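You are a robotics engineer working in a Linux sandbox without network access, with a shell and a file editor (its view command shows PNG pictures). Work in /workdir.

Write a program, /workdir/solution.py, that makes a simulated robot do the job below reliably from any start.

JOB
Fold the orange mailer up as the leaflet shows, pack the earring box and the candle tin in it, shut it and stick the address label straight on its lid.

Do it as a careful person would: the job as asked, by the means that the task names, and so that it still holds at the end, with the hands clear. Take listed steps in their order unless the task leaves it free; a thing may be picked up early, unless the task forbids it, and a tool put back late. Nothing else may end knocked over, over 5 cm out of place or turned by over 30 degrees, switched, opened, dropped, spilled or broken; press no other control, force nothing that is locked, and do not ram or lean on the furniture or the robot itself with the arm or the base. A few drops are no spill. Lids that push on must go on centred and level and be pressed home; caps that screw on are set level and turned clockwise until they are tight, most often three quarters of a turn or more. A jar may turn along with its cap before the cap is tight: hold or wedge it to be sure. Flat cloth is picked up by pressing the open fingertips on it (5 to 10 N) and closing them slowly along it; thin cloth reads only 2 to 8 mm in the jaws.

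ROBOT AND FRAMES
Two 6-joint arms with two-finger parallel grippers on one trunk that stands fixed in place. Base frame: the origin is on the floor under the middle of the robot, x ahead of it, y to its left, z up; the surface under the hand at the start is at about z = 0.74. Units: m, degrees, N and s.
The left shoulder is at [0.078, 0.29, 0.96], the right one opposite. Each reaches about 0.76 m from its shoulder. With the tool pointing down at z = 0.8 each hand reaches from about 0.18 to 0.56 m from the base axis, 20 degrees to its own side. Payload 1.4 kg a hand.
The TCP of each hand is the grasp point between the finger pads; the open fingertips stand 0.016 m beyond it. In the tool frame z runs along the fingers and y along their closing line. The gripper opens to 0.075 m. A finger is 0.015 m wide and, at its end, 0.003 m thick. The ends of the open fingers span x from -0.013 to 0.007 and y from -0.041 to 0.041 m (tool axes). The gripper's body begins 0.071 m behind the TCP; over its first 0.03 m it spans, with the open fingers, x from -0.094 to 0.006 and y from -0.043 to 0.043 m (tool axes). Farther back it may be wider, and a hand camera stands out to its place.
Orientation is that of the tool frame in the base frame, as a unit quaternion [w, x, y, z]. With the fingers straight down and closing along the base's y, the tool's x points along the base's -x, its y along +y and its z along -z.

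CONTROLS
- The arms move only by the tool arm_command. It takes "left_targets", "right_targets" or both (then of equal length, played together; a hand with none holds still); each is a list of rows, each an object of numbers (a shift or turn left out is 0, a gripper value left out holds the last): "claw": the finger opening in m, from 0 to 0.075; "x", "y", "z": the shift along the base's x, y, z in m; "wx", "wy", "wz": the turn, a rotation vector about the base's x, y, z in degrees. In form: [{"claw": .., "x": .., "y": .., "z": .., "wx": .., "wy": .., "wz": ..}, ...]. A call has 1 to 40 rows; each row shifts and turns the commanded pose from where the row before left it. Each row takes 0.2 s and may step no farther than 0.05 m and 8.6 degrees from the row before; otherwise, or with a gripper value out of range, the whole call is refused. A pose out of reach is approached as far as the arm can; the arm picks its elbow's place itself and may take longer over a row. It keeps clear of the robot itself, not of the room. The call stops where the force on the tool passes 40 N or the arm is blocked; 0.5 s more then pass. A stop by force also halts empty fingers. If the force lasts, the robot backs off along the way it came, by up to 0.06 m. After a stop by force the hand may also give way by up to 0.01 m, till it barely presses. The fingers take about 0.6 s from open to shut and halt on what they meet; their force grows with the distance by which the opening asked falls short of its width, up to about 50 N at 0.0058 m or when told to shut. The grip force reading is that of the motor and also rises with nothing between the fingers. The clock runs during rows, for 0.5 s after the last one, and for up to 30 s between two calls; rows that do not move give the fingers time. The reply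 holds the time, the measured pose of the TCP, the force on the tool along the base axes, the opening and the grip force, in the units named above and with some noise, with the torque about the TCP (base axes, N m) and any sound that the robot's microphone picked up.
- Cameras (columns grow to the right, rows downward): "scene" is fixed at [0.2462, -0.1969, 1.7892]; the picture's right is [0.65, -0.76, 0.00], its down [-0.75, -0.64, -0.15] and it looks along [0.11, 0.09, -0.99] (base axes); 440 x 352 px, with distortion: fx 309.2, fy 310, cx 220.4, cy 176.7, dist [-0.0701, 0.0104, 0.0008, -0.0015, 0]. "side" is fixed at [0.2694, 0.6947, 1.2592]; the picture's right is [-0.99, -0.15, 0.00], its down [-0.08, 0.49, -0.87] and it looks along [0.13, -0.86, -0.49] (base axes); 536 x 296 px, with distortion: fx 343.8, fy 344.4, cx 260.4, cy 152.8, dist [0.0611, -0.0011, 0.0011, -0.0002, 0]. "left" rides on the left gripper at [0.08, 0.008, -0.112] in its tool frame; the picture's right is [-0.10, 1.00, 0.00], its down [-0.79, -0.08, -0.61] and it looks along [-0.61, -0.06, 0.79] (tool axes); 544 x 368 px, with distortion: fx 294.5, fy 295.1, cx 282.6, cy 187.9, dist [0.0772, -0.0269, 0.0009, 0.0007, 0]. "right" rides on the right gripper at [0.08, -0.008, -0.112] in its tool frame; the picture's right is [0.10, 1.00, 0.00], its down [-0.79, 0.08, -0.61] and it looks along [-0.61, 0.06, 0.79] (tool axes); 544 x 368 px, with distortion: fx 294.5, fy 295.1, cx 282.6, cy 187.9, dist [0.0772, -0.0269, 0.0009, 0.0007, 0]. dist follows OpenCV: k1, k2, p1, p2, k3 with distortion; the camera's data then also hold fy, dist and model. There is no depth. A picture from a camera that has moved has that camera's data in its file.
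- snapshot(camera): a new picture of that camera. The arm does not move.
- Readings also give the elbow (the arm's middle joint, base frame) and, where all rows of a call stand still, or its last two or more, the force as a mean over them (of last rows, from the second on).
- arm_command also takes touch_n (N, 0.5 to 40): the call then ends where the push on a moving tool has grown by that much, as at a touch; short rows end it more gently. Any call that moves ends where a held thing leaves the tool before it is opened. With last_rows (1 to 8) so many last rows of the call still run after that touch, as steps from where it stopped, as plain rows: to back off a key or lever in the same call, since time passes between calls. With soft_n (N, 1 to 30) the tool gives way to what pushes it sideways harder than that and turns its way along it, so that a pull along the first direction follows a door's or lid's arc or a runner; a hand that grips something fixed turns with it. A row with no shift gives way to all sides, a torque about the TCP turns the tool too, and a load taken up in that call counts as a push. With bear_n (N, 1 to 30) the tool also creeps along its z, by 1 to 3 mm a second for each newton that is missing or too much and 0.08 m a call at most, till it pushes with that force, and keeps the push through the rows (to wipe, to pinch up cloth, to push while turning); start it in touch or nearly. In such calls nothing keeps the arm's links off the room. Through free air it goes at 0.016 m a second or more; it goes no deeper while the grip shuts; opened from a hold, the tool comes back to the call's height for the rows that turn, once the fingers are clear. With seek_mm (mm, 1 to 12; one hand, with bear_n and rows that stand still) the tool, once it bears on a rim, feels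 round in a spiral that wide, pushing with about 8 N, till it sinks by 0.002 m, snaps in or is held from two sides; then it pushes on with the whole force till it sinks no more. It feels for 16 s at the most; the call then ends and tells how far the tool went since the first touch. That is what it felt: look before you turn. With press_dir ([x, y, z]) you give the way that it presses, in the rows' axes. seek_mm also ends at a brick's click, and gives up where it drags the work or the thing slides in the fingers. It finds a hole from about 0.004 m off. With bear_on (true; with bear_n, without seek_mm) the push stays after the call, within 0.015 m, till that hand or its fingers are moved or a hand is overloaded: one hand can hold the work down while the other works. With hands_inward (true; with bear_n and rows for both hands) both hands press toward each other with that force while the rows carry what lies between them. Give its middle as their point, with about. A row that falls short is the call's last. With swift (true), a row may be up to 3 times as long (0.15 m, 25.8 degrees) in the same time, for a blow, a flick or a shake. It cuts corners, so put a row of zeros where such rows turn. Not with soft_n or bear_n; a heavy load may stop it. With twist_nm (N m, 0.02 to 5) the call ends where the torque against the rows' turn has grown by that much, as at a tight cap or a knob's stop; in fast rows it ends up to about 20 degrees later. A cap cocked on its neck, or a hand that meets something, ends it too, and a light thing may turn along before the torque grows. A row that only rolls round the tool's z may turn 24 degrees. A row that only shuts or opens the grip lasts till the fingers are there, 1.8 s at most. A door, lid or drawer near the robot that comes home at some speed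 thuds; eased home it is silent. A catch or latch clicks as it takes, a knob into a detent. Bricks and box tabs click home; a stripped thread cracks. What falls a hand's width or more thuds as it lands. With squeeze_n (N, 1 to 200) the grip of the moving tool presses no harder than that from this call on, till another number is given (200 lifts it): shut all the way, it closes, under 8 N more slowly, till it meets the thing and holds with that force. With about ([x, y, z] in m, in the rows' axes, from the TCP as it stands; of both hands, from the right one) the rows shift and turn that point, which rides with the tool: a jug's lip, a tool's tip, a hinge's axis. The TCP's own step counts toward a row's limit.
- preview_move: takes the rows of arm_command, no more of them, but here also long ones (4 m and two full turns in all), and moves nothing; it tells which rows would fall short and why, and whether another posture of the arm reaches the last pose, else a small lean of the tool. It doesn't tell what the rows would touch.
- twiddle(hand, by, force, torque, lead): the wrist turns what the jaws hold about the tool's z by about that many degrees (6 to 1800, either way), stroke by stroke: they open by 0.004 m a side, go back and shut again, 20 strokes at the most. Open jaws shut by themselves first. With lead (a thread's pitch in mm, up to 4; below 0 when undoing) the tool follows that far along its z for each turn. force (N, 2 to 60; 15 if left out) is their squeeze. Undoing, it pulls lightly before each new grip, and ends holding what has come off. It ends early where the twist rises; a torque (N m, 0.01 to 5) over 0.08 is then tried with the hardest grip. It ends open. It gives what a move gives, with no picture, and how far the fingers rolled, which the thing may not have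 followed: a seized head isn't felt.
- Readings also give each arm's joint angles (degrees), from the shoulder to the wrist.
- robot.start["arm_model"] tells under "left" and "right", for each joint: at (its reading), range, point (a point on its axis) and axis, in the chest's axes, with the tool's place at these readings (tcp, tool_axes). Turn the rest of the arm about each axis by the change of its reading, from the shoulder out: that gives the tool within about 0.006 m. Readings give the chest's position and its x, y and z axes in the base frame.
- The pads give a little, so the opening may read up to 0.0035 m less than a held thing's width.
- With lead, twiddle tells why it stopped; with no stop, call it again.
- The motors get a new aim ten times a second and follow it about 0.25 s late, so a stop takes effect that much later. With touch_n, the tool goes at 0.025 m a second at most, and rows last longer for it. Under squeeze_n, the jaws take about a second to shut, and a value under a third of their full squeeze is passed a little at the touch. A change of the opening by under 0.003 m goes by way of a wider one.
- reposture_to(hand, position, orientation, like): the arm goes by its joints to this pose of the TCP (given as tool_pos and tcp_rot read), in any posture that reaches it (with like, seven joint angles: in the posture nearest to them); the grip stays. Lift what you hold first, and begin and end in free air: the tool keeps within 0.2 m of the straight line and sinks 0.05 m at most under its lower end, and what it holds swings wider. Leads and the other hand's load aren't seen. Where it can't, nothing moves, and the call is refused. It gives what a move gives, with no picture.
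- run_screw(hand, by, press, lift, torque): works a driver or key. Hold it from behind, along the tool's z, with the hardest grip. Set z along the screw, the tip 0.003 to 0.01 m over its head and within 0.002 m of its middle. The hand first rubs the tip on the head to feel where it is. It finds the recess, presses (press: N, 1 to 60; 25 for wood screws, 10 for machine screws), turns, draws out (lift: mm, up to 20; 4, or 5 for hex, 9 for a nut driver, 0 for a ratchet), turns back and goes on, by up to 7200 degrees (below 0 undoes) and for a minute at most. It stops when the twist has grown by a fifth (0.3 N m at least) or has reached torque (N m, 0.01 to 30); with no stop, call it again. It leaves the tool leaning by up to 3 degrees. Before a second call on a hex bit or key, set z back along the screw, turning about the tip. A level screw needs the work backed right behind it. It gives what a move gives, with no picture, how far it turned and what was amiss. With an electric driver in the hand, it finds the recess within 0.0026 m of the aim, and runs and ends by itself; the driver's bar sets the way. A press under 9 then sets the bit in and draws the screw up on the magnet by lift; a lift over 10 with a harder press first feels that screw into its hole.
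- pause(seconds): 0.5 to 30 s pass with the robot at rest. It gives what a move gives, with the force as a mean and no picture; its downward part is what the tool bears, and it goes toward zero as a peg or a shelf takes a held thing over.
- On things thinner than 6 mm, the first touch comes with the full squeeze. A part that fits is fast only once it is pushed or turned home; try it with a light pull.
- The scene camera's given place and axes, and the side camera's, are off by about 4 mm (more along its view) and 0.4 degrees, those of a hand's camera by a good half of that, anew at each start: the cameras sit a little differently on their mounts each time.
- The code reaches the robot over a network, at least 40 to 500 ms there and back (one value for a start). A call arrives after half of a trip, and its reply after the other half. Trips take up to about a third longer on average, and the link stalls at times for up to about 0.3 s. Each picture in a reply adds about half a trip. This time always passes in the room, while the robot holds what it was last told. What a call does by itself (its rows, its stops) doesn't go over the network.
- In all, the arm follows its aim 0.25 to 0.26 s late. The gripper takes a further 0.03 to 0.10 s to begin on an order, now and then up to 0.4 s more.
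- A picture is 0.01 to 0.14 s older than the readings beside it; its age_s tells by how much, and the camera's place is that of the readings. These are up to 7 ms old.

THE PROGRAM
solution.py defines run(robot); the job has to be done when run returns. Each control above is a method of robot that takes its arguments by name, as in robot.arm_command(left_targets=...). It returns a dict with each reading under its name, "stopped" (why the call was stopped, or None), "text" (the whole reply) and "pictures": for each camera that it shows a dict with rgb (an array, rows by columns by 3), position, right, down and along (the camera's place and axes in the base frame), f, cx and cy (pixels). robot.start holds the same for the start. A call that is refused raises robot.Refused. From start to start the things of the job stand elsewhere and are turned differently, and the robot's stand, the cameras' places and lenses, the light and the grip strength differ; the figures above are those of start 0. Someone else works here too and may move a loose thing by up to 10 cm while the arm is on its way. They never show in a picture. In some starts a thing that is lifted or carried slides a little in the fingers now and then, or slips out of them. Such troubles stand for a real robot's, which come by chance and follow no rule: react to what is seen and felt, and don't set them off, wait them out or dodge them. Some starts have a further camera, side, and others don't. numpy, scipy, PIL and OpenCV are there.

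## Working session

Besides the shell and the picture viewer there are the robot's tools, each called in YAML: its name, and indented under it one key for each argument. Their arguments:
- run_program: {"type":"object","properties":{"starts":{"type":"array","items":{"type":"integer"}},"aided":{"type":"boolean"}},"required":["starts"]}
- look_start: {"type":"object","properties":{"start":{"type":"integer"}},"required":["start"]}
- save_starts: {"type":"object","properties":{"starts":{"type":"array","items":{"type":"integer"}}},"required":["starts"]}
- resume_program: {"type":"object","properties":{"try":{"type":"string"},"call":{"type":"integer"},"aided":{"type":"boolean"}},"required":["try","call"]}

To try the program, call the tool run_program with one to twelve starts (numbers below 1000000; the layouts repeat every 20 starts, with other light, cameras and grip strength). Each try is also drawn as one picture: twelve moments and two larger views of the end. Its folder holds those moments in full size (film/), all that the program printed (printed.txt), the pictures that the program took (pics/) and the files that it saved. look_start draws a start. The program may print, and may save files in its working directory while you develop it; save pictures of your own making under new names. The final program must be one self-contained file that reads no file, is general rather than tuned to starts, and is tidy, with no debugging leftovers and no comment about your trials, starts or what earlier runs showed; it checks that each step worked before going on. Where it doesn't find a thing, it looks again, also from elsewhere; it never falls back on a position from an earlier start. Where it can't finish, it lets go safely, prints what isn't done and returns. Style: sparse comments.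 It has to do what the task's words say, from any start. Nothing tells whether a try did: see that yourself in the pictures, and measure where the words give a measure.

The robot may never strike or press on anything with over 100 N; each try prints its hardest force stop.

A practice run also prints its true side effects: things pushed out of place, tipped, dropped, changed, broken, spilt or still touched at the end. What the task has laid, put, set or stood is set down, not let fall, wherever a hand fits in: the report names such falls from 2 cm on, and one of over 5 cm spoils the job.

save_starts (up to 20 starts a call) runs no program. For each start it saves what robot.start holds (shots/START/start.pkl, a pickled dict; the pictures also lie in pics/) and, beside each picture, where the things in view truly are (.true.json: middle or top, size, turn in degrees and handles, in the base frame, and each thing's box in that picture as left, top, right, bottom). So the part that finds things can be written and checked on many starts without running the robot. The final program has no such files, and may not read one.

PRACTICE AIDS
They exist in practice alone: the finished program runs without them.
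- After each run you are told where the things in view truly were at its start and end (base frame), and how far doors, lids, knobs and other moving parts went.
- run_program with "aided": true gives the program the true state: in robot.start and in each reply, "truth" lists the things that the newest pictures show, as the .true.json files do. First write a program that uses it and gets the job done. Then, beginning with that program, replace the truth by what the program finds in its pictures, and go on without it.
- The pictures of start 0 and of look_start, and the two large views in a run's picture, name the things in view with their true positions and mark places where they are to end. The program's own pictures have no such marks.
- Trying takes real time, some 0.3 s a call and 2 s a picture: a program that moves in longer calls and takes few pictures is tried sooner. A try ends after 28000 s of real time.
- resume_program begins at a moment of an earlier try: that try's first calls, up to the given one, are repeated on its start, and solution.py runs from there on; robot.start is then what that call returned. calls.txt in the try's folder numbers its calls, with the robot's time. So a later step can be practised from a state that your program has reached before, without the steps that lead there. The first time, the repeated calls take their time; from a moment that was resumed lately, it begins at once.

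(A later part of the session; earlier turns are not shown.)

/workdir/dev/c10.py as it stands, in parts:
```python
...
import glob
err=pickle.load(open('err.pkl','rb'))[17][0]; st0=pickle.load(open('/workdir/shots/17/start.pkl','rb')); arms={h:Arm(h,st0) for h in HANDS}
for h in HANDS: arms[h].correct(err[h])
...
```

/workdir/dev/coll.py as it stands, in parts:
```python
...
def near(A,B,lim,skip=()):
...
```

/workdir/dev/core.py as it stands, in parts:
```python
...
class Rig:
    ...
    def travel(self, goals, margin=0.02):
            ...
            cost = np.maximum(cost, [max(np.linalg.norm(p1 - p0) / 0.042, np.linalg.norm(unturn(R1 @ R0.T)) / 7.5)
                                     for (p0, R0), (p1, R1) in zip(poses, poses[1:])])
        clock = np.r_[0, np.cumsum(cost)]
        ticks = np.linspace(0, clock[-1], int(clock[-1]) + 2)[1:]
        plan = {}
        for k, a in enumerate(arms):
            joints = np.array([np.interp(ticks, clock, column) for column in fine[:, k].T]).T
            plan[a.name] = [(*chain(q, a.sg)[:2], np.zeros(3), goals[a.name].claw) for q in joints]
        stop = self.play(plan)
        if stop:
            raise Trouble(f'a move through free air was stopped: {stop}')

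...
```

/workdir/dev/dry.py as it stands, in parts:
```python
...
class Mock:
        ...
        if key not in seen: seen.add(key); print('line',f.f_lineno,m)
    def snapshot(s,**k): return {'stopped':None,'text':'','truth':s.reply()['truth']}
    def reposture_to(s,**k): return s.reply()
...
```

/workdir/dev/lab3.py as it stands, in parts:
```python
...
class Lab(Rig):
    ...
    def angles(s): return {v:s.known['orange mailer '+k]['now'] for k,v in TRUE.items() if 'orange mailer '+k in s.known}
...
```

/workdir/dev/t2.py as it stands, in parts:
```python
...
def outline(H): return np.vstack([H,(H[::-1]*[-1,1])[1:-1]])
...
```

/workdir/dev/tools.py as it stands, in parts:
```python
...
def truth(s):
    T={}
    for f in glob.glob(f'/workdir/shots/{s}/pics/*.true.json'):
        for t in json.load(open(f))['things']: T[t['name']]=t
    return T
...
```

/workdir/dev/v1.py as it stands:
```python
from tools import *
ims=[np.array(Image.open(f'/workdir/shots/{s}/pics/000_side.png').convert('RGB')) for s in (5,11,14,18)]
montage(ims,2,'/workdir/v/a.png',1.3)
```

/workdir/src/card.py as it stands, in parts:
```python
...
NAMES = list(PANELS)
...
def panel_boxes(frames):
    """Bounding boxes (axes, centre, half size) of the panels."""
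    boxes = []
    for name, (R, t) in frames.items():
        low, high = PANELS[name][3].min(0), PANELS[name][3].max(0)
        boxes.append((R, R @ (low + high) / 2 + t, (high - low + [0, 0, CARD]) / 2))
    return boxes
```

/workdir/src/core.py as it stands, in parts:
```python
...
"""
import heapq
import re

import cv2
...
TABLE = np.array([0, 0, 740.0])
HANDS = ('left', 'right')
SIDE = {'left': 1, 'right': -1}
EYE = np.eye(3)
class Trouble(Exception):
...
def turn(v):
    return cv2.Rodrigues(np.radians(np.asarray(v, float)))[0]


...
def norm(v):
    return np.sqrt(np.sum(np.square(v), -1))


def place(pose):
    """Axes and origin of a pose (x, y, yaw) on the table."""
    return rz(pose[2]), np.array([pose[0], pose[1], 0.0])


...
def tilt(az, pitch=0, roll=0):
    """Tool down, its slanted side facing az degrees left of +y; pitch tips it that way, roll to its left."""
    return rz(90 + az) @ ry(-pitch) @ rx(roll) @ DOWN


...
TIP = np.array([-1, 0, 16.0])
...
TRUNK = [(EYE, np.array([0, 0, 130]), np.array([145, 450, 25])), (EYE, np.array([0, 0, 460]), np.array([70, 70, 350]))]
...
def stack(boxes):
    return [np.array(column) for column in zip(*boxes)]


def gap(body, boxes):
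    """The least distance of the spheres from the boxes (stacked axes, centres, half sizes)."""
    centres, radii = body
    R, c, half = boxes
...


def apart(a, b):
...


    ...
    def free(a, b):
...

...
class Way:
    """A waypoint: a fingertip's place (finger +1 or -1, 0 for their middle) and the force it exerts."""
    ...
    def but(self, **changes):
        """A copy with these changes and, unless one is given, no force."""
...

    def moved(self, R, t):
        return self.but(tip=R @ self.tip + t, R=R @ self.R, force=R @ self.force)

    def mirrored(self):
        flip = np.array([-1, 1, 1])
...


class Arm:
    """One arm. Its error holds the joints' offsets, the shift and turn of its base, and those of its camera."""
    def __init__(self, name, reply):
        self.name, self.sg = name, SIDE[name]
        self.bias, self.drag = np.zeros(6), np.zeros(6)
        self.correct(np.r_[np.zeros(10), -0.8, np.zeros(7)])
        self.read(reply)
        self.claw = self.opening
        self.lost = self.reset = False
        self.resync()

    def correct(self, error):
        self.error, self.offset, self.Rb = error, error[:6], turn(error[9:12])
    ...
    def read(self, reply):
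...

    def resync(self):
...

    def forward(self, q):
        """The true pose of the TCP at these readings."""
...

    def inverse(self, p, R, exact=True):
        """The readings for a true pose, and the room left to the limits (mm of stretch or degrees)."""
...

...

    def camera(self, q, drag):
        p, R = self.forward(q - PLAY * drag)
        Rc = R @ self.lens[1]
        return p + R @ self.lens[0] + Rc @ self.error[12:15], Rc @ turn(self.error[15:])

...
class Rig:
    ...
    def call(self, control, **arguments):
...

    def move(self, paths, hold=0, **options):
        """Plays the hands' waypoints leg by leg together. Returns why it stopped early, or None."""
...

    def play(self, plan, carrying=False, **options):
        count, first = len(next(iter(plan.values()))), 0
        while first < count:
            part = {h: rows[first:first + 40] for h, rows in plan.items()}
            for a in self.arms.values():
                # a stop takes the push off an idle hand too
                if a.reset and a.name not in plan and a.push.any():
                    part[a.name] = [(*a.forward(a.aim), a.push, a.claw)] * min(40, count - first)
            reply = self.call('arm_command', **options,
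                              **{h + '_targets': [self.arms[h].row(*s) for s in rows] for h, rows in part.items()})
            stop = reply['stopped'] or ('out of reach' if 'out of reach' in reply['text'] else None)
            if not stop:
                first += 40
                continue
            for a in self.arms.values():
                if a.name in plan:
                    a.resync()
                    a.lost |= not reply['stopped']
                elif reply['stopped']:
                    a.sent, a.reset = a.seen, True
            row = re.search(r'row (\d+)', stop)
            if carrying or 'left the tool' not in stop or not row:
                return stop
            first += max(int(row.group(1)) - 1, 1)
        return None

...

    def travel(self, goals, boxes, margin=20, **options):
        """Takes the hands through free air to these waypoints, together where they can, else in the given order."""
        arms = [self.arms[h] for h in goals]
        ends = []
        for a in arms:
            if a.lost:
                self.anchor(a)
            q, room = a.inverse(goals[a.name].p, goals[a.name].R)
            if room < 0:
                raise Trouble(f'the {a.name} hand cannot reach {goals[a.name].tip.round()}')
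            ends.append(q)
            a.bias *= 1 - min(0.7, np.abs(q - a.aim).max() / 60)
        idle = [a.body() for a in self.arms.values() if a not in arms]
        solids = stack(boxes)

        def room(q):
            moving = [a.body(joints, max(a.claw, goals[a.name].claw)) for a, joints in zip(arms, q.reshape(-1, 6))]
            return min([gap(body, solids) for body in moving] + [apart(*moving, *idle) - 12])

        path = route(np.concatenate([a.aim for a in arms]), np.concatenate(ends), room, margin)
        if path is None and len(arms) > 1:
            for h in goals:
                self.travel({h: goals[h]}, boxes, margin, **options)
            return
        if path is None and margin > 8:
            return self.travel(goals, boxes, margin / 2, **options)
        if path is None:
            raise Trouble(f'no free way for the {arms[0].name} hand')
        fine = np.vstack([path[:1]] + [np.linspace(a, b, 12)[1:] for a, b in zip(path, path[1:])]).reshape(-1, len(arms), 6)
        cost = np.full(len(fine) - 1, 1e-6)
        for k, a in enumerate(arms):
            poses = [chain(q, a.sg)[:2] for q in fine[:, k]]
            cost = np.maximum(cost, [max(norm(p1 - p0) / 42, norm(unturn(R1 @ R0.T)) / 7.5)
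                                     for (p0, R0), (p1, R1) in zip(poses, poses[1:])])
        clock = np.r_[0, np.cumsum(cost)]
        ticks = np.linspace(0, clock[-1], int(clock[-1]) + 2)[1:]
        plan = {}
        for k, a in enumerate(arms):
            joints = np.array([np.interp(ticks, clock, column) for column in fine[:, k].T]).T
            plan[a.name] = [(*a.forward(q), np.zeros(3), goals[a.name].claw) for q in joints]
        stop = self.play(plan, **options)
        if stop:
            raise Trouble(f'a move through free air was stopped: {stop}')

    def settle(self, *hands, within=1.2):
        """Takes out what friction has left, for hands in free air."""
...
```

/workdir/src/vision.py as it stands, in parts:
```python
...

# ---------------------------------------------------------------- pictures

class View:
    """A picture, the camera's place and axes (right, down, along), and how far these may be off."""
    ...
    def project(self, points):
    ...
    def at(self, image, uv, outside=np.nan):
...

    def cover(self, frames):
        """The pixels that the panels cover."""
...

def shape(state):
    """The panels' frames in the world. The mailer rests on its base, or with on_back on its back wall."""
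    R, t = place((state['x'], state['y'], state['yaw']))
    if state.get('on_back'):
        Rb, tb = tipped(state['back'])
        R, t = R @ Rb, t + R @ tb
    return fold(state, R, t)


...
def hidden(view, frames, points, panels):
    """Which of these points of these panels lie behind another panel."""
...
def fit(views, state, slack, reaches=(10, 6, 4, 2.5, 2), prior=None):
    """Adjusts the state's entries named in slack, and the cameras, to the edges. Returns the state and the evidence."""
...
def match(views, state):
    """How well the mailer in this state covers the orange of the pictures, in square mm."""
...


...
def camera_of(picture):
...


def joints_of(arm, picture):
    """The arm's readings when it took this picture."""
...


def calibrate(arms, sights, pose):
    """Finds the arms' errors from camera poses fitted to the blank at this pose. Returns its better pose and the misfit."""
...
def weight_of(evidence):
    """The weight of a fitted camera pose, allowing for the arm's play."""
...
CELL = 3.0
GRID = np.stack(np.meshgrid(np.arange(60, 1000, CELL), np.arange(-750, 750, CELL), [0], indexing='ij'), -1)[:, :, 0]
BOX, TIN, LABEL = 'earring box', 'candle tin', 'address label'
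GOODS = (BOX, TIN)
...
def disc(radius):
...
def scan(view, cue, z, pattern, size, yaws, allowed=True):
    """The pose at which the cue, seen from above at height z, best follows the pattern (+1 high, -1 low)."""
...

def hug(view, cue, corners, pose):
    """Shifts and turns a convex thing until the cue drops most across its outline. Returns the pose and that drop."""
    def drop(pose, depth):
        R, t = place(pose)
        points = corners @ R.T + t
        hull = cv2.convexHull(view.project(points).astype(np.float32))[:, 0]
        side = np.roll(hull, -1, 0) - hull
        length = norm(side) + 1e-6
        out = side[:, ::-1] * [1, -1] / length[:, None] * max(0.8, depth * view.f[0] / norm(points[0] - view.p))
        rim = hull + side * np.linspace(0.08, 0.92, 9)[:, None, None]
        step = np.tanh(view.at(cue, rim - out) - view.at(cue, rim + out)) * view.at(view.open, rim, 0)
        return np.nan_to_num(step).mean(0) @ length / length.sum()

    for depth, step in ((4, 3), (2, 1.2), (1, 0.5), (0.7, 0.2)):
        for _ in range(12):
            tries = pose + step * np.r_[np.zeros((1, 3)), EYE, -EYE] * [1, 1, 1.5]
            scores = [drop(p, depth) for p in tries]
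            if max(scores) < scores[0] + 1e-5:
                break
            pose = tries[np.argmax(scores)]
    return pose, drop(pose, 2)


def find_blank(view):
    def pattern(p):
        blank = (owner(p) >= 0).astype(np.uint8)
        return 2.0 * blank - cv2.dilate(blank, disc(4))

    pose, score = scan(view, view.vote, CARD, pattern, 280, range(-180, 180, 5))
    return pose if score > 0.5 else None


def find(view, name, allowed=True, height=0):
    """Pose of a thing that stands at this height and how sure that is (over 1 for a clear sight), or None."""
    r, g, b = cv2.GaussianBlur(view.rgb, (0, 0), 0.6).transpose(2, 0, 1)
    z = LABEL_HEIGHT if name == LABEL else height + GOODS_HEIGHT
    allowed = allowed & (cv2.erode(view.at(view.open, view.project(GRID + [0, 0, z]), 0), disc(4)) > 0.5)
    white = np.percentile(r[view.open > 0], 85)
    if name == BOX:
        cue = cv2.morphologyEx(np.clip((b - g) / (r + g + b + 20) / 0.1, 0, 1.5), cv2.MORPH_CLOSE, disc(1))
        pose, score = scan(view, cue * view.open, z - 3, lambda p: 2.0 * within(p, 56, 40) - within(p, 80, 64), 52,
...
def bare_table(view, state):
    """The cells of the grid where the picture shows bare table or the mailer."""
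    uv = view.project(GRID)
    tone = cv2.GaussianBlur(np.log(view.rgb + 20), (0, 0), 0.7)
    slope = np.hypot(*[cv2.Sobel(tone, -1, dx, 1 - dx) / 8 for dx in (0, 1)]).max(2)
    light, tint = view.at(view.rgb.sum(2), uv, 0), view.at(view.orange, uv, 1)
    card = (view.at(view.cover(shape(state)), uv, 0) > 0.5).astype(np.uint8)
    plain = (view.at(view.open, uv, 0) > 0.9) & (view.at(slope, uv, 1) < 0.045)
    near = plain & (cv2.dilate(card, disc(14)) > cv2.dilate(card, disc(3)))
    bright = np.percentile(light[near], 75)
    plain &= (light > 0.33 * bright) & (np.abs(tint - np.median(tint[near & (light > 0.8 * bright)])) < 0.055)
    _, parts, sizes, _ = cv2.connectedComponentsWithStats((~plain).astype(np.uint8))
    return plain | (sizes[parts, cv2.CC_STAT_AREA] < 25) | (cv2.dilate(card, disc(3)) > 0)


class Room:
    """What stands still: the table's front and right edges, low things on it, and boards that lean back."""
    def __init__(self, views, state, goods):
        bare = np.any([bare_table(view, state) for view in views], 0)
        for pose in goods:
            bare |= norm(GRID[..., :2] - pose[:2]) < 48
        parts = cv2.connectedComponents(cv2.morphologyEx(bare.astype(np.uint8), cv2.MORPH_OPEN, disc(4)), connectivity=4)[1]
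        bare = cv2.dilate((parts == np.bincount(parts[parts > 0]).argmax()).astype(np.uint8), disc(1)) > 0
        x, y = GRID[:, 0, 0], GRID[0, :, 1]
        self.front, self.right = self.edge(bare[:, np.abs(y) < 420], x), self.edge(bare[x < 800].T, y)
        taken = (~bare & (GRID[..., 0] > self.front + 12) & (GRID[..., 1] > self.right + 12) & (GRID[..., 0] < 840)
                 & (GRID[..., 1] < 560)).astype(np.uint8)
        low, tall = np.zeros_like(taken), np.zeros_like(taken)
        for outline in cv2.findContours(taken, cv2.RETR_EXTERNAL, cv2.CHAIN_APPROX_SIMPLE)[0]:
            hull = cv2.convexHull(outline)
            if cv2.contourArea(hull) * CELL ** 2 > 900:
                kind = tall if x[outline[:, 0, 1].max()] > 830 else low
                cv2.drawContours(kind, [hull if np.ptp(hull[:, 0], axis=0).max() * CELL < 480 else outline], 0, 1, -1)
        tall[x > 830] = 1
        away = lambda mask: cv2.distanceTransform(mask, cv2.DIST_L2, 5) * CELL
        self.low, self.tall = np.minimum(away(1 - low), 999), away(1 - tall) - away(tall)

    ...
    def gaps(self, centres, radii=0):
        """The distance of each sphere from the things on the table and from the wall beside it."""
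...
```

```bash
cd /workdir; python - <<'E'
s=open('src/core.py').read()
s=s.replace('''import heapq
import re
''','''import copy
import re
''')
s=s.replace('''    def moved(self, R, t):
''','''    def by(self, x=0, y=0, z=0, **changes):
        return self.but(tip=self.tip + [x, y, z], **changes)

    def back(self, distance, **changes):
        return self.but(tip=self.tip - distance * self.R[:, 2], **changes)

    def moved(self, R, t):
''')
s=s.replace('''        self.lost = self.reset = False
        self.resync()
''','''        self.lost = self.reset = False
        self.load = None
        self.resync()
''')
s=s.replace('''    def camera(self, q, drag):
''','''    def laden(self, q, claw):
        """The body with one more sphere for what the hand carries."""
        centres, radii = self.body(q, claw)
        if not self.load:
            return centres, radii
        p, R = self.forward(q)
        return np.vstack([centres, p + self.load['ahead'] * R[:, 2]]), np.r_[radii, self.load['radius']]

    def dropped(self):
        return bool(self.load) and self.opening < self.load['width'] - 6

    def camera(self, q, drag):
''')
s=s.replace("def play(self, plan, carrying=False, **options):","def play(self, plan, **options):")
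s=s.replace("if carrying or 'left the tool' not in stop or not row:","if 'left the tool' not in stop or not row or any(a.dropped() for a in self.arms.values()):")
s=s.replace("def travel(self, goals, boxes, margin=20, **options):","def travel(self, goals, clear, margin=20):")
s=s.replace('''        solids = stack(boxes)

        def room(q):
            moving = [a.body(joints, max(a.claw, goals[a.name].claw)) for a, joints in zip(arms, q.reshape(-1, 6))]
            return min([gap(body, solids) for body in moving] + [apart(*moving, *idle) - 12])
''','''
        def room(q):
            moving = [a.laden(joints, max(a.opening, goals[a.name].claw)) for a, joints in zip(arms, q.reshape(-1, 6))]
            return min([clear(body) for body in moving] + [apart(*moving, *idle) - 12])
''')
s=s.replace("self.travel({h: goals[h]}, boxes, margin, **options)","self.travel({h: goals[h]}, clear, margin)")
s=s.replace("return self.travel(goals, boxes, margin / 2, **options)","return self.travel(goals, clear, margin / 2)")
s=s.replace('''        stop = self.play(plan, **options)
        if stop:
            raise Trouble(f'a move through''','''        stop = self.play(plan)
        if stop:
            raise Trouble(f'a move through''')
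open('src/core.py','w').write(s)

s=open('src/vision.py').read()
a=s.index("def find_blank(view):"); b=s.index("def find(view")
s=s[:a]+'''def find_mailer(view, state, yaws):
    """The state moved to where the picture shows the mailer's silhouette, or None."""
    R, t = place(pose_of(state))
    local = GRID[:201, :201] - GRID[100, 100]
    chart = hidden(view, shape(state), local.reshape(-1, 3) @ R.T + t - [0, 0, 2], -1).reshape(201, 201).astype(np.uint8)
    chart = 2.0 * chart - cv2.dilate(chart, disc(4))
    pattern = lambda p: chart[tuple(np.clip(p[..., :2] / CELL + 100.5, 0, 200).astype(int).transpose(2, 0, 1))]
    pose, score = scan(view, view.vote, 0, pattern, 285, yaws)
    return posed(state, pose) if score > 0.5 else None


'''+s[b:]
s=s.replace('''def shape(state):
''','''def pose_of(state):
    return np.array([state['x'], state['y'], state['yaw']])


def posed(state, pose):
    return dict(state, x=pose[0], y=pose[1], yaw=pose[2])


def shape(state):
''')
s=s.replace("R, t = place((state['x'], state['y'], state['yaw']))","R, t = place(pose_of(state))")
s=s.replace('''def hug(view, cue, corners, pose):
    """Shifts and turns a convex thing until the cue drops most across its outline. Returns the pose and that drop."""
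    def drop(pose, depth):
        R, t = place(pose)
        points = corners @ R.T + t
''','''def hug(view, cue, corners, pose, plane=(EYE, np.zeros(3))):
    """Shifts and turns a convex thing until the cue drops most across its outline. Returns the pose and that drop."""
    def drop(pose, depth):
        R, t = place(pose)
        points = (corners @ R.T + t) @ plane[0].T + plane[1]
''')
s=s.replace('''    near = plain & (cv2.dilate(card, disc(14)) > cv2.dilate(card, disc(3)))
''','''    near = plain & (cv2.dilate(card, disc(14)) > cv2.dilate(card, disc(3)))
    if near.sum() < 200:
        return card > 0
''')
s=s.replace('''        bare = np.any([bare_table(view, state) for view in views], 0)
''','''        # the later views only fill in what the first cannot see
        seen = cv2.erode(views[0].at(views[0].open, views[0].project(GRID), 0), disc(2)) > 0.9
        bare = np.any([bare_table(view, state) & (view is views[0] or ~seen) for view in views], 0)
''')
open('src/vision.py','w').write(s)
E
cat > src/hands.py <<'E'
from vision import *

# ---------------------------------------------------------------- moving and looking round the mailer

PARK = {h: Way((165, SIDE[h] * 230, 225), tilt(-90, 10), 40) for h in HANDS}
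FLAT = dict({name: 0.0 for name in NAMES[1:]}, x=420, y=0, yaw=0, on_back=False)
SURVEY = {'left': [(420, 320, 0), (560, 220, 0), (330, 420, 0), (330, 150, 0), (560, 420, 0), (450, 0, 0)],
          'right': [(450, -300, 40), (570, -280, 40), (330, -300, 40), (450, -120, 40)]}
AIMS = np.array([tilt(*a) for a in np.random.default_rng(0).uniform((-220, -35, -45), (40, 40, 45), (4000, 3))])


class Moved(Trouble):
    pass


class Hands(Rig):
    """Waypoints are given in the mailer's frame for the right hand at work; with s = -1 they are mirrored."""

    def __init__(self, robot):
        super().__init__(robot)
        self.state, self.things, self.s = dict(FLAT), {}, 1
        self.room = self.scene = self.tape = None
        self.grips = {}

    # ------------------------------------------------ moves

    def roles(self):
        """The working hand and the other one."""
        return HANDS[::-self.s]

    def placed(self, hand, way):
        """A hand that holds the mailer keeps to the pose at which it took it."""
        return (way if self.s > 0 else way.mirrored()).moved(*place(self.grips.get(hand, pose_of(self.state))))

    def clearance(self):
        boxes = TRUNK + panel_boxes(shape(self.state))
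        boxes += [(EYE, np.array([*self.things[n][:2], 9]), np.array([32, 32, 9])) for n in GOODS if n in self.things]
        solids = stack(boxes)

        def clear(body):
            (x, y, z), radii = body[0].T, body[1]
            around = self.room.gaps(body[0]) if self.room else np.min([z - 80, 600 + 0.45 * z - x, y + 410], 0)
            return min(gap(body, solids), (np.minimum(around, z) - radii).min())
        return clear

    def fly(self, goals, margin=20):
        """Free travel to waypoints in the world; a hand that is in the way is parked first."""
        ends = {h: self.arms[h].laden(self.arms[h].inverse(w.p, w.R)[0], w.claw) for h, w in goals.items()}
        first = next(iter(goals))
        second = HANDS[first == 'left']
        if second not in self.grips and apart(ends[first], self.arms[second].body()) < 15:
            self.travel({second: PARK[second].but(claw=self.arms[second].claw)}, self.clearance(), margin)
        self.travel(goals, self.clearance(), margin)

    def play_ways(self, paths, settle=False, **options):
        stop = self.move(paths, **options)
        if stop:
            raise Trouble(f'a move was stopped: {stop}')
        if settle:
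            self.settle(*[h for h, ways in paths.items() if h not in self.grips and not ways[-1].force.any()])

    def go(self, work=None, other=None):
        if self.tape is not None:
            return self.do(work and [work], other and [other])
        self.fly({h: self.placed(h, w) for h, w in zip(self.roles()[::-1], (other, work)) if w})

    def do(self, work=None, other=None, **options):
        paths = {h: [self.placed(h, w) for w in ways] for h, ways in zip(self.roles(), (work, other)) if ways}
        if self.tape is None:
            return self.play_ways(paths, **options)
        for leg in range(max(map(len, paths.values()))):
            self.tape.append({h: ways[min(leg, len(ways) - 1)] for h, ways in paths.items()})

    def wait(self, seconds):
        if self.tape is None:
            self.call('pause', seconds=seconds)

    def expect(self, **angles):
        """Notes the creases' new angles; a name that ends in _ means the working hand's side."""
        self.state = {**self.state, **{self.crease(n): a for n, a in angles.items()}}
        if self.tape is not None:
            self.tape.append({'card': shape(self.state)})

    def crease(self, name):
        return name[:-1].replace('_', ' ') + '-+'[self.s > 0] if name.endswith('_') else name

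    def angle(self, name):
        return self.state[self.crease(name)]

    # ------------------------------------------------ pictures

    def view(self, camera, slack=None):
        picture = self.call('snapshot', camera=camera)['pictures'][camera]
        bodies = [a.body(claw=a.opening) for a in self.arms.values()]
        if camera == 'scene':
            return View(picture, *(self.scene or camera_of(picture)), bodies, slack or (0.5, 0.03))
        arm = self.arms[camera]
        return View(picture, *arm.camera(joints_of(arm, picture), arm.drag), bodies, slack or (0.7, 0.12))

    def vantages(self, hand, target, distances, other, ray=None, margin=25):
        """Free poses from which the hand's camera sees the target, those that look along the ray first."""
        arm, clear = self.arms[hand], self.clearance()
        rays = AIMS @ arm.lens[1] @ [0, -0.17, 0.985]
        order = np.argsort(-rays @ ray) if ray is not None else np.arange(len(rays))
        for k in order[rays[order, 2] < -0.5][:1500]:
            eye = target - np.interp(k % 7, (0, 6), distances) * rays[k]
            way = Way(eye - AIMS[k] @ (arm.lens[0] - TIP), AIMS[k], 75)
            q, room = arm.inverse(way.p, way.R, False)
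            if room > 8:
                body = arm.body(q, 75)
                sight = np.linspace(eye, target, 12)[:-3], np.zeros(9)
                if min(clear(body), apart(body, other) - 10) > margin and apart(sight, other) > 10:
                    yield way, q

    def watch(self, distances=(260, 360), **aims):
        """Points the hands' cameras along (target, ray). Returns the hands that got there."""
        goals = {}
        for hand, (target, ray) in aims.items():
            arm, other = self.arms[hand], self.arms[HANDS[hand == 'left']]
            there = goals.get(other.name, PARK[other.name] if other.name in aims else None)
            body = other.body(other.inverse(there.p, there.R)[0], 75) if there else other.body()
            options = list(islice(self.vantages(hand, np.array(target, float), distances, body, np.array(ray)), 6))
            if options:
                goals[hand] = min(options, key=lambda option: norm(option[1] - arm.q))[0]
        if goals:
            self.fly(goals)
            self.wait(0.5)
        return list(goals)

    def sweep(self, hand):
        """The fixed camera's view, then the hand's views of its part of the table."""
        yield self.view('scene')
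        for spot in SURVEY[hand]:
            if self.watch((330, 420), **{hand: (spot, (0.3, 0, -1))}):
                yield self.view(hand)

    def judge(self, views, state, loose):
        """Fits a guess of the state. Returns its score, the state and the share of the edges that were found."""
        slack = {n: 14 if n in loose else 4 if state[n] > 3 else 0.7 for n in NAMES[1:]}
        views = [copy.copy(v) for v in views]
        state = fit(views, state, dict(x=12, y=12, yaw=6), (22, 16, 11))[0]
        state, evidence = fit(views, state, dict(slack, x=8, y=8, yaw=4), (12, 8, 5, 3, 2))
        found, sought = sum(evidence['found'].values()), sum(evidence['sought'].values())
        return found - 0.6 * (sought - found) + match(views, state) / 100, state, found / (sought + 30)

    def look(self, *hands, before=None):
        """Measures the mailer. Creases that should have changed since the state before may have stayed behind."""
        if self.tape is not None:
            return
        views, before = [self.view(camera) for camera in ('scene',) + hands], before or self.state
        loose = [n for n in NAMES[1:] if abs(self.state[n] - before[n]) > 10]
        best = self.judge(views, self.state, loose)
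        changes = [{n: before[n] + share * (self.state[n] - before[n])} for n in loose for share in (0, 0.5)]
        for change in [before] * bool(loose) + changes:
            rival = self.judge(views, {**best[1], **change}, loose)
            best = rival if rival[0] > best[0] + 12 else best
        for guess in (self.state, before)[:1 + bool(loose)]:
            if best[2] < 0.55:
                guess = find_mailer(views[0], guess, guess['yaw'] + np.arange(-60, 61, 6))
                best = max(best, self.judge(views, guess, loose), key=lambda b: b[0]) if guess else best
        if best[2] < 0.4:
            raise Trouble('the mailer does not look as it should')
        self.state = best[1]

    def inspect(self, before=None):
        """Looks at the mailer from both sides, with the hands free."""
        middle = place(pose_of(self.state))[1] + [0, 0, 30]
        self.look(*self.watch(**{h: (middle, (0.3, -0.6 * SIDE[h], -0.75)) for h in HANDS}), before=before)

    def confirm(self, *hands):
        """Makes sure, just before touching it, that the mailer is still in its place."""
        if self.tape is not None:
            return
        known = self.state
        self.look(*hands)
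        shift = pose_of(self.state) - pose_of(known)
        if norm(shift * [1, 1, 2]) > 14:
            raise Moved('the mailer has been moved')
        self.state = known

    # ------------------------------------------------ survey

    def locate_blank(self):
        for view in self.sweep('left'):
            state = find_mailer(view, FLAT, range(-180, 180, 5))
            if state:
                return fit([view], state, dict(x=20, y=20, yaw=10))[0]
        raise Trouble('the flat mailer is nowhere to be seen')

    def sights(self, hand):
        """Fits the hand's camera to the blank from widely different postures."""
        arm, R, t = self.arms[hand], *place(pose_of(self.state))
        ways, joints = zip(*islice(self.vantages(hand, t + R @ [0, 40, 0], (250, 400), self.arms[HANDS[hand == 'left']].body(),
                                                 margin=45), 120))
        distance, order = norm(np.array(joints)[:, None] - np.array(joints)), []
        while len(order) < min(10, len(ways)):
            order.append(distance[order].min(0).argmax() if order else distance.sum(0).argmin())
        found = []
        for k in sorted(order[:6], key=lambda k: joints[k][5]) + order[6:]:
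            self.fly({hand: ways[k]}, 35)
            self.wait(0.5)
            view = self.view(hand, (25, 5))
            evidence = fit([view], self.state, {}, (30, 22, 15, 10, 6, 4, 2.5, 2, 2))[1]
            if sum(evidence['found'].values()) > max(90, 0.7 * sum(evidence['sought'].values())):
                found.append((arm, arm.q.copy(), arm.drag.copy(), view, weight_of(evidence)))
            if len(found) == 6:
                break
        self.fly({hand: PARK[hand]}, 35)
        return found

    def survey(self):
        """Calibrates the arms and the fixed camera on the flat blank, and maps the table."""
        self.fly(PARK, 35)
        self.state = self.locate_blank()
        for _ in range(3):
            self.room = Room([self.view('scene')], self.state, [])
            sights, first = [self.sights(h) for h in HANDS], self.state
            self.state = self.locate_blank()
            if norm(pose_of(self.state)[:2] - pose_of(first)[:2]) < 4 and min(map(len, sights)) >= 3:
                pose, misfit = calibrate(list(self.arms.values()), sights[0] + sights[1], pose_of(first))
                if misfit < 2:
                    break
        else:
            raise Trouble('the cameras could not be calibrated on the mailer')
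        self.state = posed(first, pose)
        views = [self.view('scene', (5, 0.4))]
        fit(views, self.state, {}, (22, 15, 8, 4, 2.5, 2))
        self.scene = views[0].p, views[0].R
        views += [self.view(h) for h in self.watch((330, 420), **{h: (SURVEY[h][0], (0.3, 0, -1)) for h in HANDS})]
        for name in GOODS + (LABEL,):
            self.seek(name, views)
        self.room = Room(views, self.state, [self.things[n] for n in GOODS])

    def seek(self, name, views=()):
        """Finds a thing on the table, in the given views or else in new ones."""
        allowed = (GRID[..., 0] > self.room.front) & (GRID[..., 0] < 780) & (GRID[..., 1] > self.room.right)
        allowed &= (self.room.low < 30) | (self.room.tall < 30) if name == LABEL else GRID[..., 1] < 620
        found = [f for f in (find(view, name, allowed) for view in views) if f]
        fresh = self.sweep(HANDS[name == LABEL])
        while not found or max(f[1] for f in found) < 1.15:
            view = next(fresh, None)
            if view is None:
                break
            found += filter(None, [find(view, name, allowed)])
        if not found:
            raise Trouble(f'the {name} is nowhere to be seen')
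        self.things[name] = max(found, key=lambda f: f[1])[0]
E
sed -i 's/^import re$/import re\nfrom itertools import islice/' src/core.py
cat > dev/run1.py <<'E'
import sys; sys.path.insert(0,'/workdir/src'); sys.path.insert(0,'/workdir/dev')
from hands import *
import pickle,time,re,os,tools,traceback
np.set_printoptions(suppress=True,precision=1,linewidth=200)
def run(robot):
    J=Hands(robot); s=int(re.search(r'start(\d+)',os.getcwd()).group(1))%20; T=tools.truth(s); V=[]; view=J.view
    def v(*a): V.append((a,view(*a))); return V[-1][1]
    J.view=v
    try: J.survey()
    except Exception: traceback.print_exc(file=sys.stdout)
    del J.view; J.robot=None; J.text=''
    pickle.dump(J.__dict__,open('job.pkl','wb')); pickle.dump([V[k] for k in (0,-3,-2,-1)],open('views.pkl','wb'))
    e=lambda p,n:p-[*np.array(T[n]['centre'][:2])*1000,T[n]['yaw']]
    print(len(V),'views cpu %.0f'%time.process_time(),e(pose_of(J.state),'orange mailer'),*[e(p,n) for n,p in J.things.items()],J.room.front,J.room.right)
E
cp dev/run1.py solution.py; cd src; python -c "import hands"; cat ../dev/dry.py
```

```text
"""dry.py: runs ../solution.py against an ideal mock, from the state that its Lab(robot,'RUN',N) names"""
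import sys,re,os,time; from lab3 import *
src=open('/workdir/solution.py').read(); run,n=re.search(r"Lab\(robot,'(\d+)',(\d+)\)",src).groups(); n=int(n)
st=pickle.loads(pickle.load(open(glob.glob('/workdir/runs/%s_*/states.pkl'%run)[0],'rb'))[n])
class Mock:
    dry=1
    def __init__(s):
        s.a=st['arms']; s.P={h:[*a.sent,a.claw] for h,a in s.a.items()}; s.t=0; s.rows=0; s.start=s.reply(); s.worst=1
    def reply(s):
        r={'stopped':None,'text':'','truth':list({**st.get('known',{}),**st['truth']}.values())}
        for h,(p,R,c) in s.P.items():
            x,y,z,w=Rotation.from_matrix(R).as_quat(); r.update({h+'_tool_pos':p,h+'_tcp_rot':[w,x,y,z],h+'_opening':c,h+'_wrist_force':[0,0,0],h+'_gripper_force':0})
        return r
    def arm_command(s,**k):
        for i in range(len(k.get('left_targets') or k['right_targets'])):
            s.t+=0.2; B={}
            for h in HANDS:
                if h+'_targets' in k:
                    r=k[h+'_targets'][i]; p,R,c=s.P[h]; s.P[h]=[p+[r['x'],r['y'],r['z']],turn([r['wx'],r['wy'],r['wz']])@R,r['claw']]
                q,room=solve(*s.P[h][:2],SIDE[h]); B[h]=spheres(q+s.a[h].offset,SIDE[h],s.P[h][2])
                if room<1: s.note('LIMIT %s %s'%(h,q.round()))
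                hi=B[h][0][:,2]>0.80
                if gap((B[h][0][hi],B[h][1][hi]),[np.array(v) for v in zip(*TRUNK)])<0: s.note('TRUNK? %s'%h)
                g=gap((B[h][0]+[0,0,1],B[h][1]),[np.eye(3)[None],np.array([[0.42,-0.323,1.778]]),np.array([[0.072,0.06,0.04]])])
                if g<0.005: s.note('PRINTER %s %.0f'%(h,1000*g))
            f=sys._getframe()
            while 'L' not in f.f_locals: f=f.f_back
            L=f.f_locals['L']; pb=[np.array(v) for v in zip(*panel_boxes(fold({**L.angles(),**getattr(L,'assume',{})},L.M,L.o*1000)))]
            for h in HANDS:
                g=gap((B[h][0][22:],B[h][1][22:]),pb)
                if g<0.003:
                    D=np.linalg.norm(np.maximum(np.abs((B[h][0][22:]-pb[1][:,None])@pb[0])-pb[2][:,None],0),axis=2)-B[h][1][22:]; i,j=np.unravel_index(D.argmin(),D.shape)
                    s.note('PALM %s %s s%d %.0f'%(h[0],list(PANELS)[i],j,1000*g))
            if apart(*B.values())<0.01: s.note('ARMS %.0f'%(1000*apart(*B.values())))
        s.t+=0.7; return s.reply()
    def note(s,m):
        f=sys._getframe()
        while f.f_code.co_filename!='solution.py': f=f.f_back
        g=sys._getframe()
        while g and 'stages' not in g.f_code.co_filename: g=g.f_back
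        if g: m='(%s %d) '%(g.f_code.co_name,g.f_lineno)+m
        key=(f.f_lineno,m[:m.rfind(' ')][:44])
        if key not in seen: seen.add(key); print('line',f.f_lineno,m)
    def snapshot(s,**k): return {'stopped':None,'text':'','truth':s.reply()['truth']}
    def reposture_to(s,**k): return s.reply()
    def pause(s,seconds): s.t+=seconds; return s.reply()
seen=set(); os.chdir('/tmp'); g={}; exec(compile(src,'solution.py','exec'),g); m=Mock(); t0=time.time(); g['run'](m); print('dry ok: %.0f s robot, %.0f s cpu'%(m.t,time.time()-t0))
```

run_program:
  starts: [17,9]

```text
start 17: the program crashed; ended at 0 s after 0 calls; force stops 0; side effects: none; picture: runs/054_start17/film.png
truly, at the start (base frame, m): orange mailer middle [0.376, -0.01, 0.741], turned -97.0 degrees; earring box middle [0.351, 0.301, 0.748], turned -130.0 degrees; orange mailer inside top [0.38, -0.011, 0.743], turned -97.0 degrees; candle tin middle [0.451, 0.268, 0.748], turned -139.0 degrees; address label middle [0.388, -0.325, 0.815], turned -88.0 degrees; orange mailer right front ear middle [0.285, -0.102, 0.741], turned to -0.0 degrees (shut 90.0, open 0.0); orange mailer front wall middle [0.296, 0.0, 0.741], turned to 0.0 degrees (shut 90.0, open 0.0); orange mailer right outer wall middle [0.362, -0.122, 0.741], turned to -0.0 degrees (shut 90.0, open 0.0); orange mailer right wall top middle [0.358, -0.154, 0.741], turned to -0.0 degrees (shut 90.0, open 0.0); orange mailer right inner wall middle [0.354, -0.185, 0.741], turned to -0.0 degrees (shut 90.0, open 0.0); orange mailer left inner wall middle [0.398, 0.165, 0.741], turned to -0.0 degrees (shut 90.0, open 0.0); orange mailer left wall top middle [0.394, 0.134, 0.741], turned to -0.0 degrees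 (shut 90.0, open 0.0); orange mailer left front ear middle [0.31, 0.101, 0.741], turned to -0.0 degrees (shut 90.0, open 0.0); orange mailer left outer wall middle [0.39, 0.102, 0.741], turned to -0.0 degrees (shut 90.0, open 0.0); orange mailer right back ear middle [0.442, -0.121, 0.741], turned to 0.0 degrees (shut 90.0, open 0.0); orange mailer back wall middle [0.456, -0.02, 0.741], turned to -0.0 degrees (shut 90.0, open 0.0)
truly, at the end (base frame, m): orange mailer middle [0.376, -0.01, 0.741], turned -97.0 degrees; earring box middle [0.351, 0.301, 0.748], turned -130.0 degrees; orange mailer inside top [0.38, -0.011, 0.743], turned -97.0 degrees; candle tin middle [0.451, 0.268, 0.748], turned -139.0 degrees; address label middle [0.388, -0.325, 0.815], turned -88.0 degrees; orange mailer right front ear middle [0.285, -0.102, 0.741], turned to -0.0 degrees (shut 90.0, open 0.0); orange mailer front wall middle [0.296, 0.0, 0.741], turned to 0.0 degrees (shut 90.0, open 0.0); orange mailer right outer wall middle [0.362, -0.122, 0.741], turned to -0.0 degrees (shut 90.0, open 0.0); orange mailer right wall top middle [0.358, -0.154, 0.741], turned to -0.0 degrees (shut 90.0, open 0.0); orange mailer right inner wall middle [0.354, -0.185, 0.741], turned to -0.0 degrees (shut 90.0, open 0.0); orange mailer left inner wall middle [0.398, 0.165, 0.741], turned to -0.0 degrees (shut 90.0, open 0.0); orange mailer left wall top middle [0.394, 0.134, 0.741], turned to -0.0 degrees (shut 90.0, open 0.0); orange mailer left front ear middle [0.31, 0.101, 0.741], turned to -0.0 degrees (shut 90.0, open 0.0); orange mailer left outer wall middle [0.39, 0.102, 0.741], turned to -0.0 degrees (shut 90.0, open 0.0); orange mailer right back ear middle [0.442, -0.121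, 0.741], turned to 0.0 degrees (shut 90.0, open 0.0); orange mailer back wall middle [0.456, -0.02, 0.741], turned to -0.0 degrees (shut 90.0, open 0.0)
truly, parts that move: orange mailer right front ear turns from 90 (shut) to 0 (open) degrees: -0 at the start, -0 to -0 on the way, -0 at the end; orange mailer front wall turns from 90 (shut) to 0 (open) degrees: 0 at the start, 0 to 0 on the way, 0 at the end; orange mailer right outer wall turns from 90 (shut) to 0 (open) degrees: -0 at the start, -0 to -0 on the way, -0 at the end; orange mailer right wall top turns from 90 (shut) to 0 (open) degrees: -0 at the start, -0 to -0 on the way, -0 at the end; orange mailer right inner wall turns from 90 (shut) to 0 (open) degrees: -0 at the start, -0 to -0 on the way, -0 at the end; orange mailer left inner wall turns from 90 (shut) to 0 (open) degrees: -0 at the start, -0 to -0 on the way, -0 at the end; orange mailer left wall top turns from 90 (shut) to 0 (open) degrees: -0 at the start, -0 to -0 on the way, -0 at the end; orange mailer left front ear turns from 90 (shut) to 0 (open) degrees: -0 at the start, -0 to -0 on the way, -0 at the end
Traceback (most recent call last):
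  File "solution.py", line 2, in <module>
    from hands import *
  File "/workdir/src/hands.py", line 1, in <module>
    from vision import *
  File "/workdir/src/vision.py", line 83, in <module>
    RIM_PANEL, RIM, RIM_OUT, RIM_CUT = _rim()
                                       ~~~~^^
  File "/workdir/src/vision.py", line 61, in _rim
    count = int((norm(b - a) - 1) / 4)
                 ^^^^
NameError: name 'norm' is not defined

start 9: the program crashed; ended at 0 s after 0 calls; force stops 0; side effects: none; picture: runs/054_start9/film.png
truly, at the start (base frame, m): orange mailer middle [0.498, -0.19, 0.741], turned 43.0 degrees; earring box middle [0.601, 0.15, 0.748], turned -114.0 degrees; orange mailer inside top [0.496, -0.187, 0.743], turned 43.0 degrees; candle tin middle [0.68, 0.036, 0.748], turned 120.0 degrees; address label middle [0.633, -0.391, 0.815], turned -123.0 degrees; orange mailer left back ear middle [0.37, -0.203, 0.741], turned to 0.0 degrees (shut 90.0, open 0.0); orange mailer left inner wall middle [0.37, -0.311, 0.741], turned to -0.0 degrees (shut 90.0, open 0.0); orange mailer left wall top middle [0.393, -0.29, 0.741], turned to -0.0 degrees (shut 90.0, open 0.0); orange mailer left lid wing middle [0.321, -0.138, 0.741], turned to 0.0 degrees (shut 90.0, open 0.0); orange mailer left outer wall middle [0.416, -0.268, 0.741], turned to -0.0 degrees (shut 90.0, open 0.0); orange mailer back wall middle [0.443, -0.132, 0.741], turned to -0.0 degrees (shut 90.0, open 0.0); orange mailer left front ear middle [0.478, -0.318, 0.741], turned to -0.0 degrees (shut 90.0, open 0.0); orange mailer lid middle [0.389, -0.074, 0.741], turned to -0.0 degrees (shut 90.0, open 0.0); chimney middle [0.509, 0.405, 0.76], turned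 -90.0 degrees; chimney middle [0.509, 0.455, 0.76], turned -90.0 degrees; gravestone middle [0.509, 0.52, 0.766], turned -90.0 degrees
truly, at the end (base frame, m): orange mailer middle [0.498, -0.19, 0.741], turned 43.0 degrees; earring box middle [0.601, 0.15, 0.748], turned -114.0 degrees; orange mailer inside top [0.496, -0.187, 0.743], turned 43.0 degrees; candle tin middle [0.68, 0.036, 0.748], turned 120.0 degrees; address label middle [0.633, -0.391, 0.815], turned -123.0 degrees; orange mailer left back ear middle [0.37, -0.203, 0.741], turned to 0.0 degrees (shut 90.0, open 0.0); orange mailer left inner wall middle [0.37, -0.311, 0.741], turned to -0.0 degrees (shut 90.0, open 0.0); orange mailer left wall top middle [0.393, -0.29, 0.741], turned to -0.0 degrees (shut 90.0, open 0.0); orange mailer left lid wing middle [0.321, -0.138, 0.741], turned to 0.0 degrees (shut 90.0, open 0.0); orange mailer left outer wall middle [0.416, -0.268, 0.741], turned to -0.0 degrees (shut 90.0, open 0.0); orange mailer back wall middle [0.443, -0.132, 0.741], turned to -0.0 degrees (shut 90.0, open 0.0); orange mailer left front ear middle [0.478, -0.318, 0.741], turned to -0.0 degrees (shut 90.0, open 0.0); orange mailer lid middle [0.389, -0.074, 0.741], turned to -0.0 degrees (shut 90.0, open 0.0); chimney middle [0.509, 0.405, 0.76], turned -90.0 degrees; chimney middle [0.509, 0.455, 0.76], turned -90.0 degrees; gravestone middle [0.509, 0.52, 0.766], turned -90.0 degrees
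truly, parts that move: orange mailer left back ear turns from 90 (shut) to 0 (open) degrees: 0 at the start, 0 to 0 on the way, 0 at the end; orange mailer left inner wall turns from 90 (shut) to 0 (open) degrees: -0 at the start, -0 to -0 on the way, -0 at the end; orange mailer left wall top turns from 90 (shut) to 0 (open) degrees: -0 at the start, -0 to -0 on the way, -0 at the end; orange mailer left lid wing turns from 90 (shut) to 0 (open) degrees: 0 at the start, 0 to 0 on the way, 0 at the end; orange mailer left outer wall turns from 90 (shut) to 0 (open) degrees: -0 at the start, -0 to -0 on the way, -0 at the end; orange mailer back wall turns from 90 (shut) to 0 (open) degrees: -0 at the start, -0 to -0 on the way, -0 at the end; orange mailer left front ear turns from 90 (shut) to 0 (open) degrees: -0 at the start, -0 to -0 on the way, -0 at the end; orange mailer lid turns from 90 (shut) to 0 (open) degrees: -0 at the start, -0 to -0 on the way, -0 at the end
Traceback (most recent call last):
  File "solution.py", line 2, in <module>
    from hands import *
  File "/workdir/src/hands.py", line 1, in <module>
    from vision import *
  File "/workdir/src/vision.py", line 83, in <module>
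    RIM_PANEL, RIM, RIM_OUT, RIM_CUT = _rim()
                                       ~~~~^^
  File "/workdir/src/vision.py", line 61, in _rim
    count = int((norm(b - a) - 1) / 4)
                 ^^^^
NameError: name 'norm' is not defined
```

```bash
cd /workdir/dev; mkdir -p old; mv card.py core.py coll.py d[1-6].py dry.py kin.py lab*.py lg.py p037.py stages.py t[0-9]*.py v1.py old/; rm -rf __pycache__; cd ..; cat > /tmp/t.py <<'E'
import sys,os,pickle; os.makedirs('/tmp/x_start17',exist_ok=True); os.chdir('/tmp/x_start17')
g={}; exec(open('/workdir/solution.py').read(),g)
import numpy as np
from hands import *
d=pickle.load(open('/workdir/shots/17/start.pkl','rb'))
class M:
    start=d
    def __init__(s): s.P={h:[*Arm(h,d).seen,75] for h in HANDS}; s.t=0
    def reply(s):
        r={'stopped':None,'text':''}
        for h,(p,R,c) in s.P.items():
            x,y,z,w=Rotation.from_matrix(R).as_quat(); r.update({h+'_tool_pos':(p+TABLE)/1000,h+'_tcp_rot':[w,x,y,z],h+'_opening':c/1000})
        return r
    def arm_command(s,**k):
        for h in HANDS:
            for r in k.get(h+'_targets',()):
                p,R,c=s.P[h]; s.P[h]=[p+1000*np.array([r['x'],r['y'],r['z']]),turn([r['wx'],r['wy'],r['wz']])@R,r['claw']*1000]; s.t+=.2
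        return s.reply()
    def pause(s,seconds): return s.reply()
    def snapshot(s,camera):
        pic=dict(d['pictures'][camera])
        if camera!='scene':
            a=Arm(camera,s.reply()); p,R=a.seen; Rc=R@a.lens[1]; pic.update(position=(p+R@a.lens[0]+TABLE)/1000,right=Rc[:,0],down=Rc[:,1],along=Rc[:,2])
            v=View(pic,*a.camera(a.q,0),[],(1,1)); im=np.full(pic['rgb'].shape,200,np.uint8); im[v.cover(shape(posed(FLAT,(376,-10,-97))))>0]=(220,120,50); pic['rgb']=im
        return {'text':'','pictures':{camera:pic}}
m=M(); g['run'](m); print(m.t)
E
python /tmp/t.py
```

```text
25 views cpu 6 [-1.3 -1.5 -0. ] [ -2.8   0.  179.2] [  6.   -7.2 149.9] [-1.  -2.2  0.2] 261.0 -480.0
44.20000000000009
```

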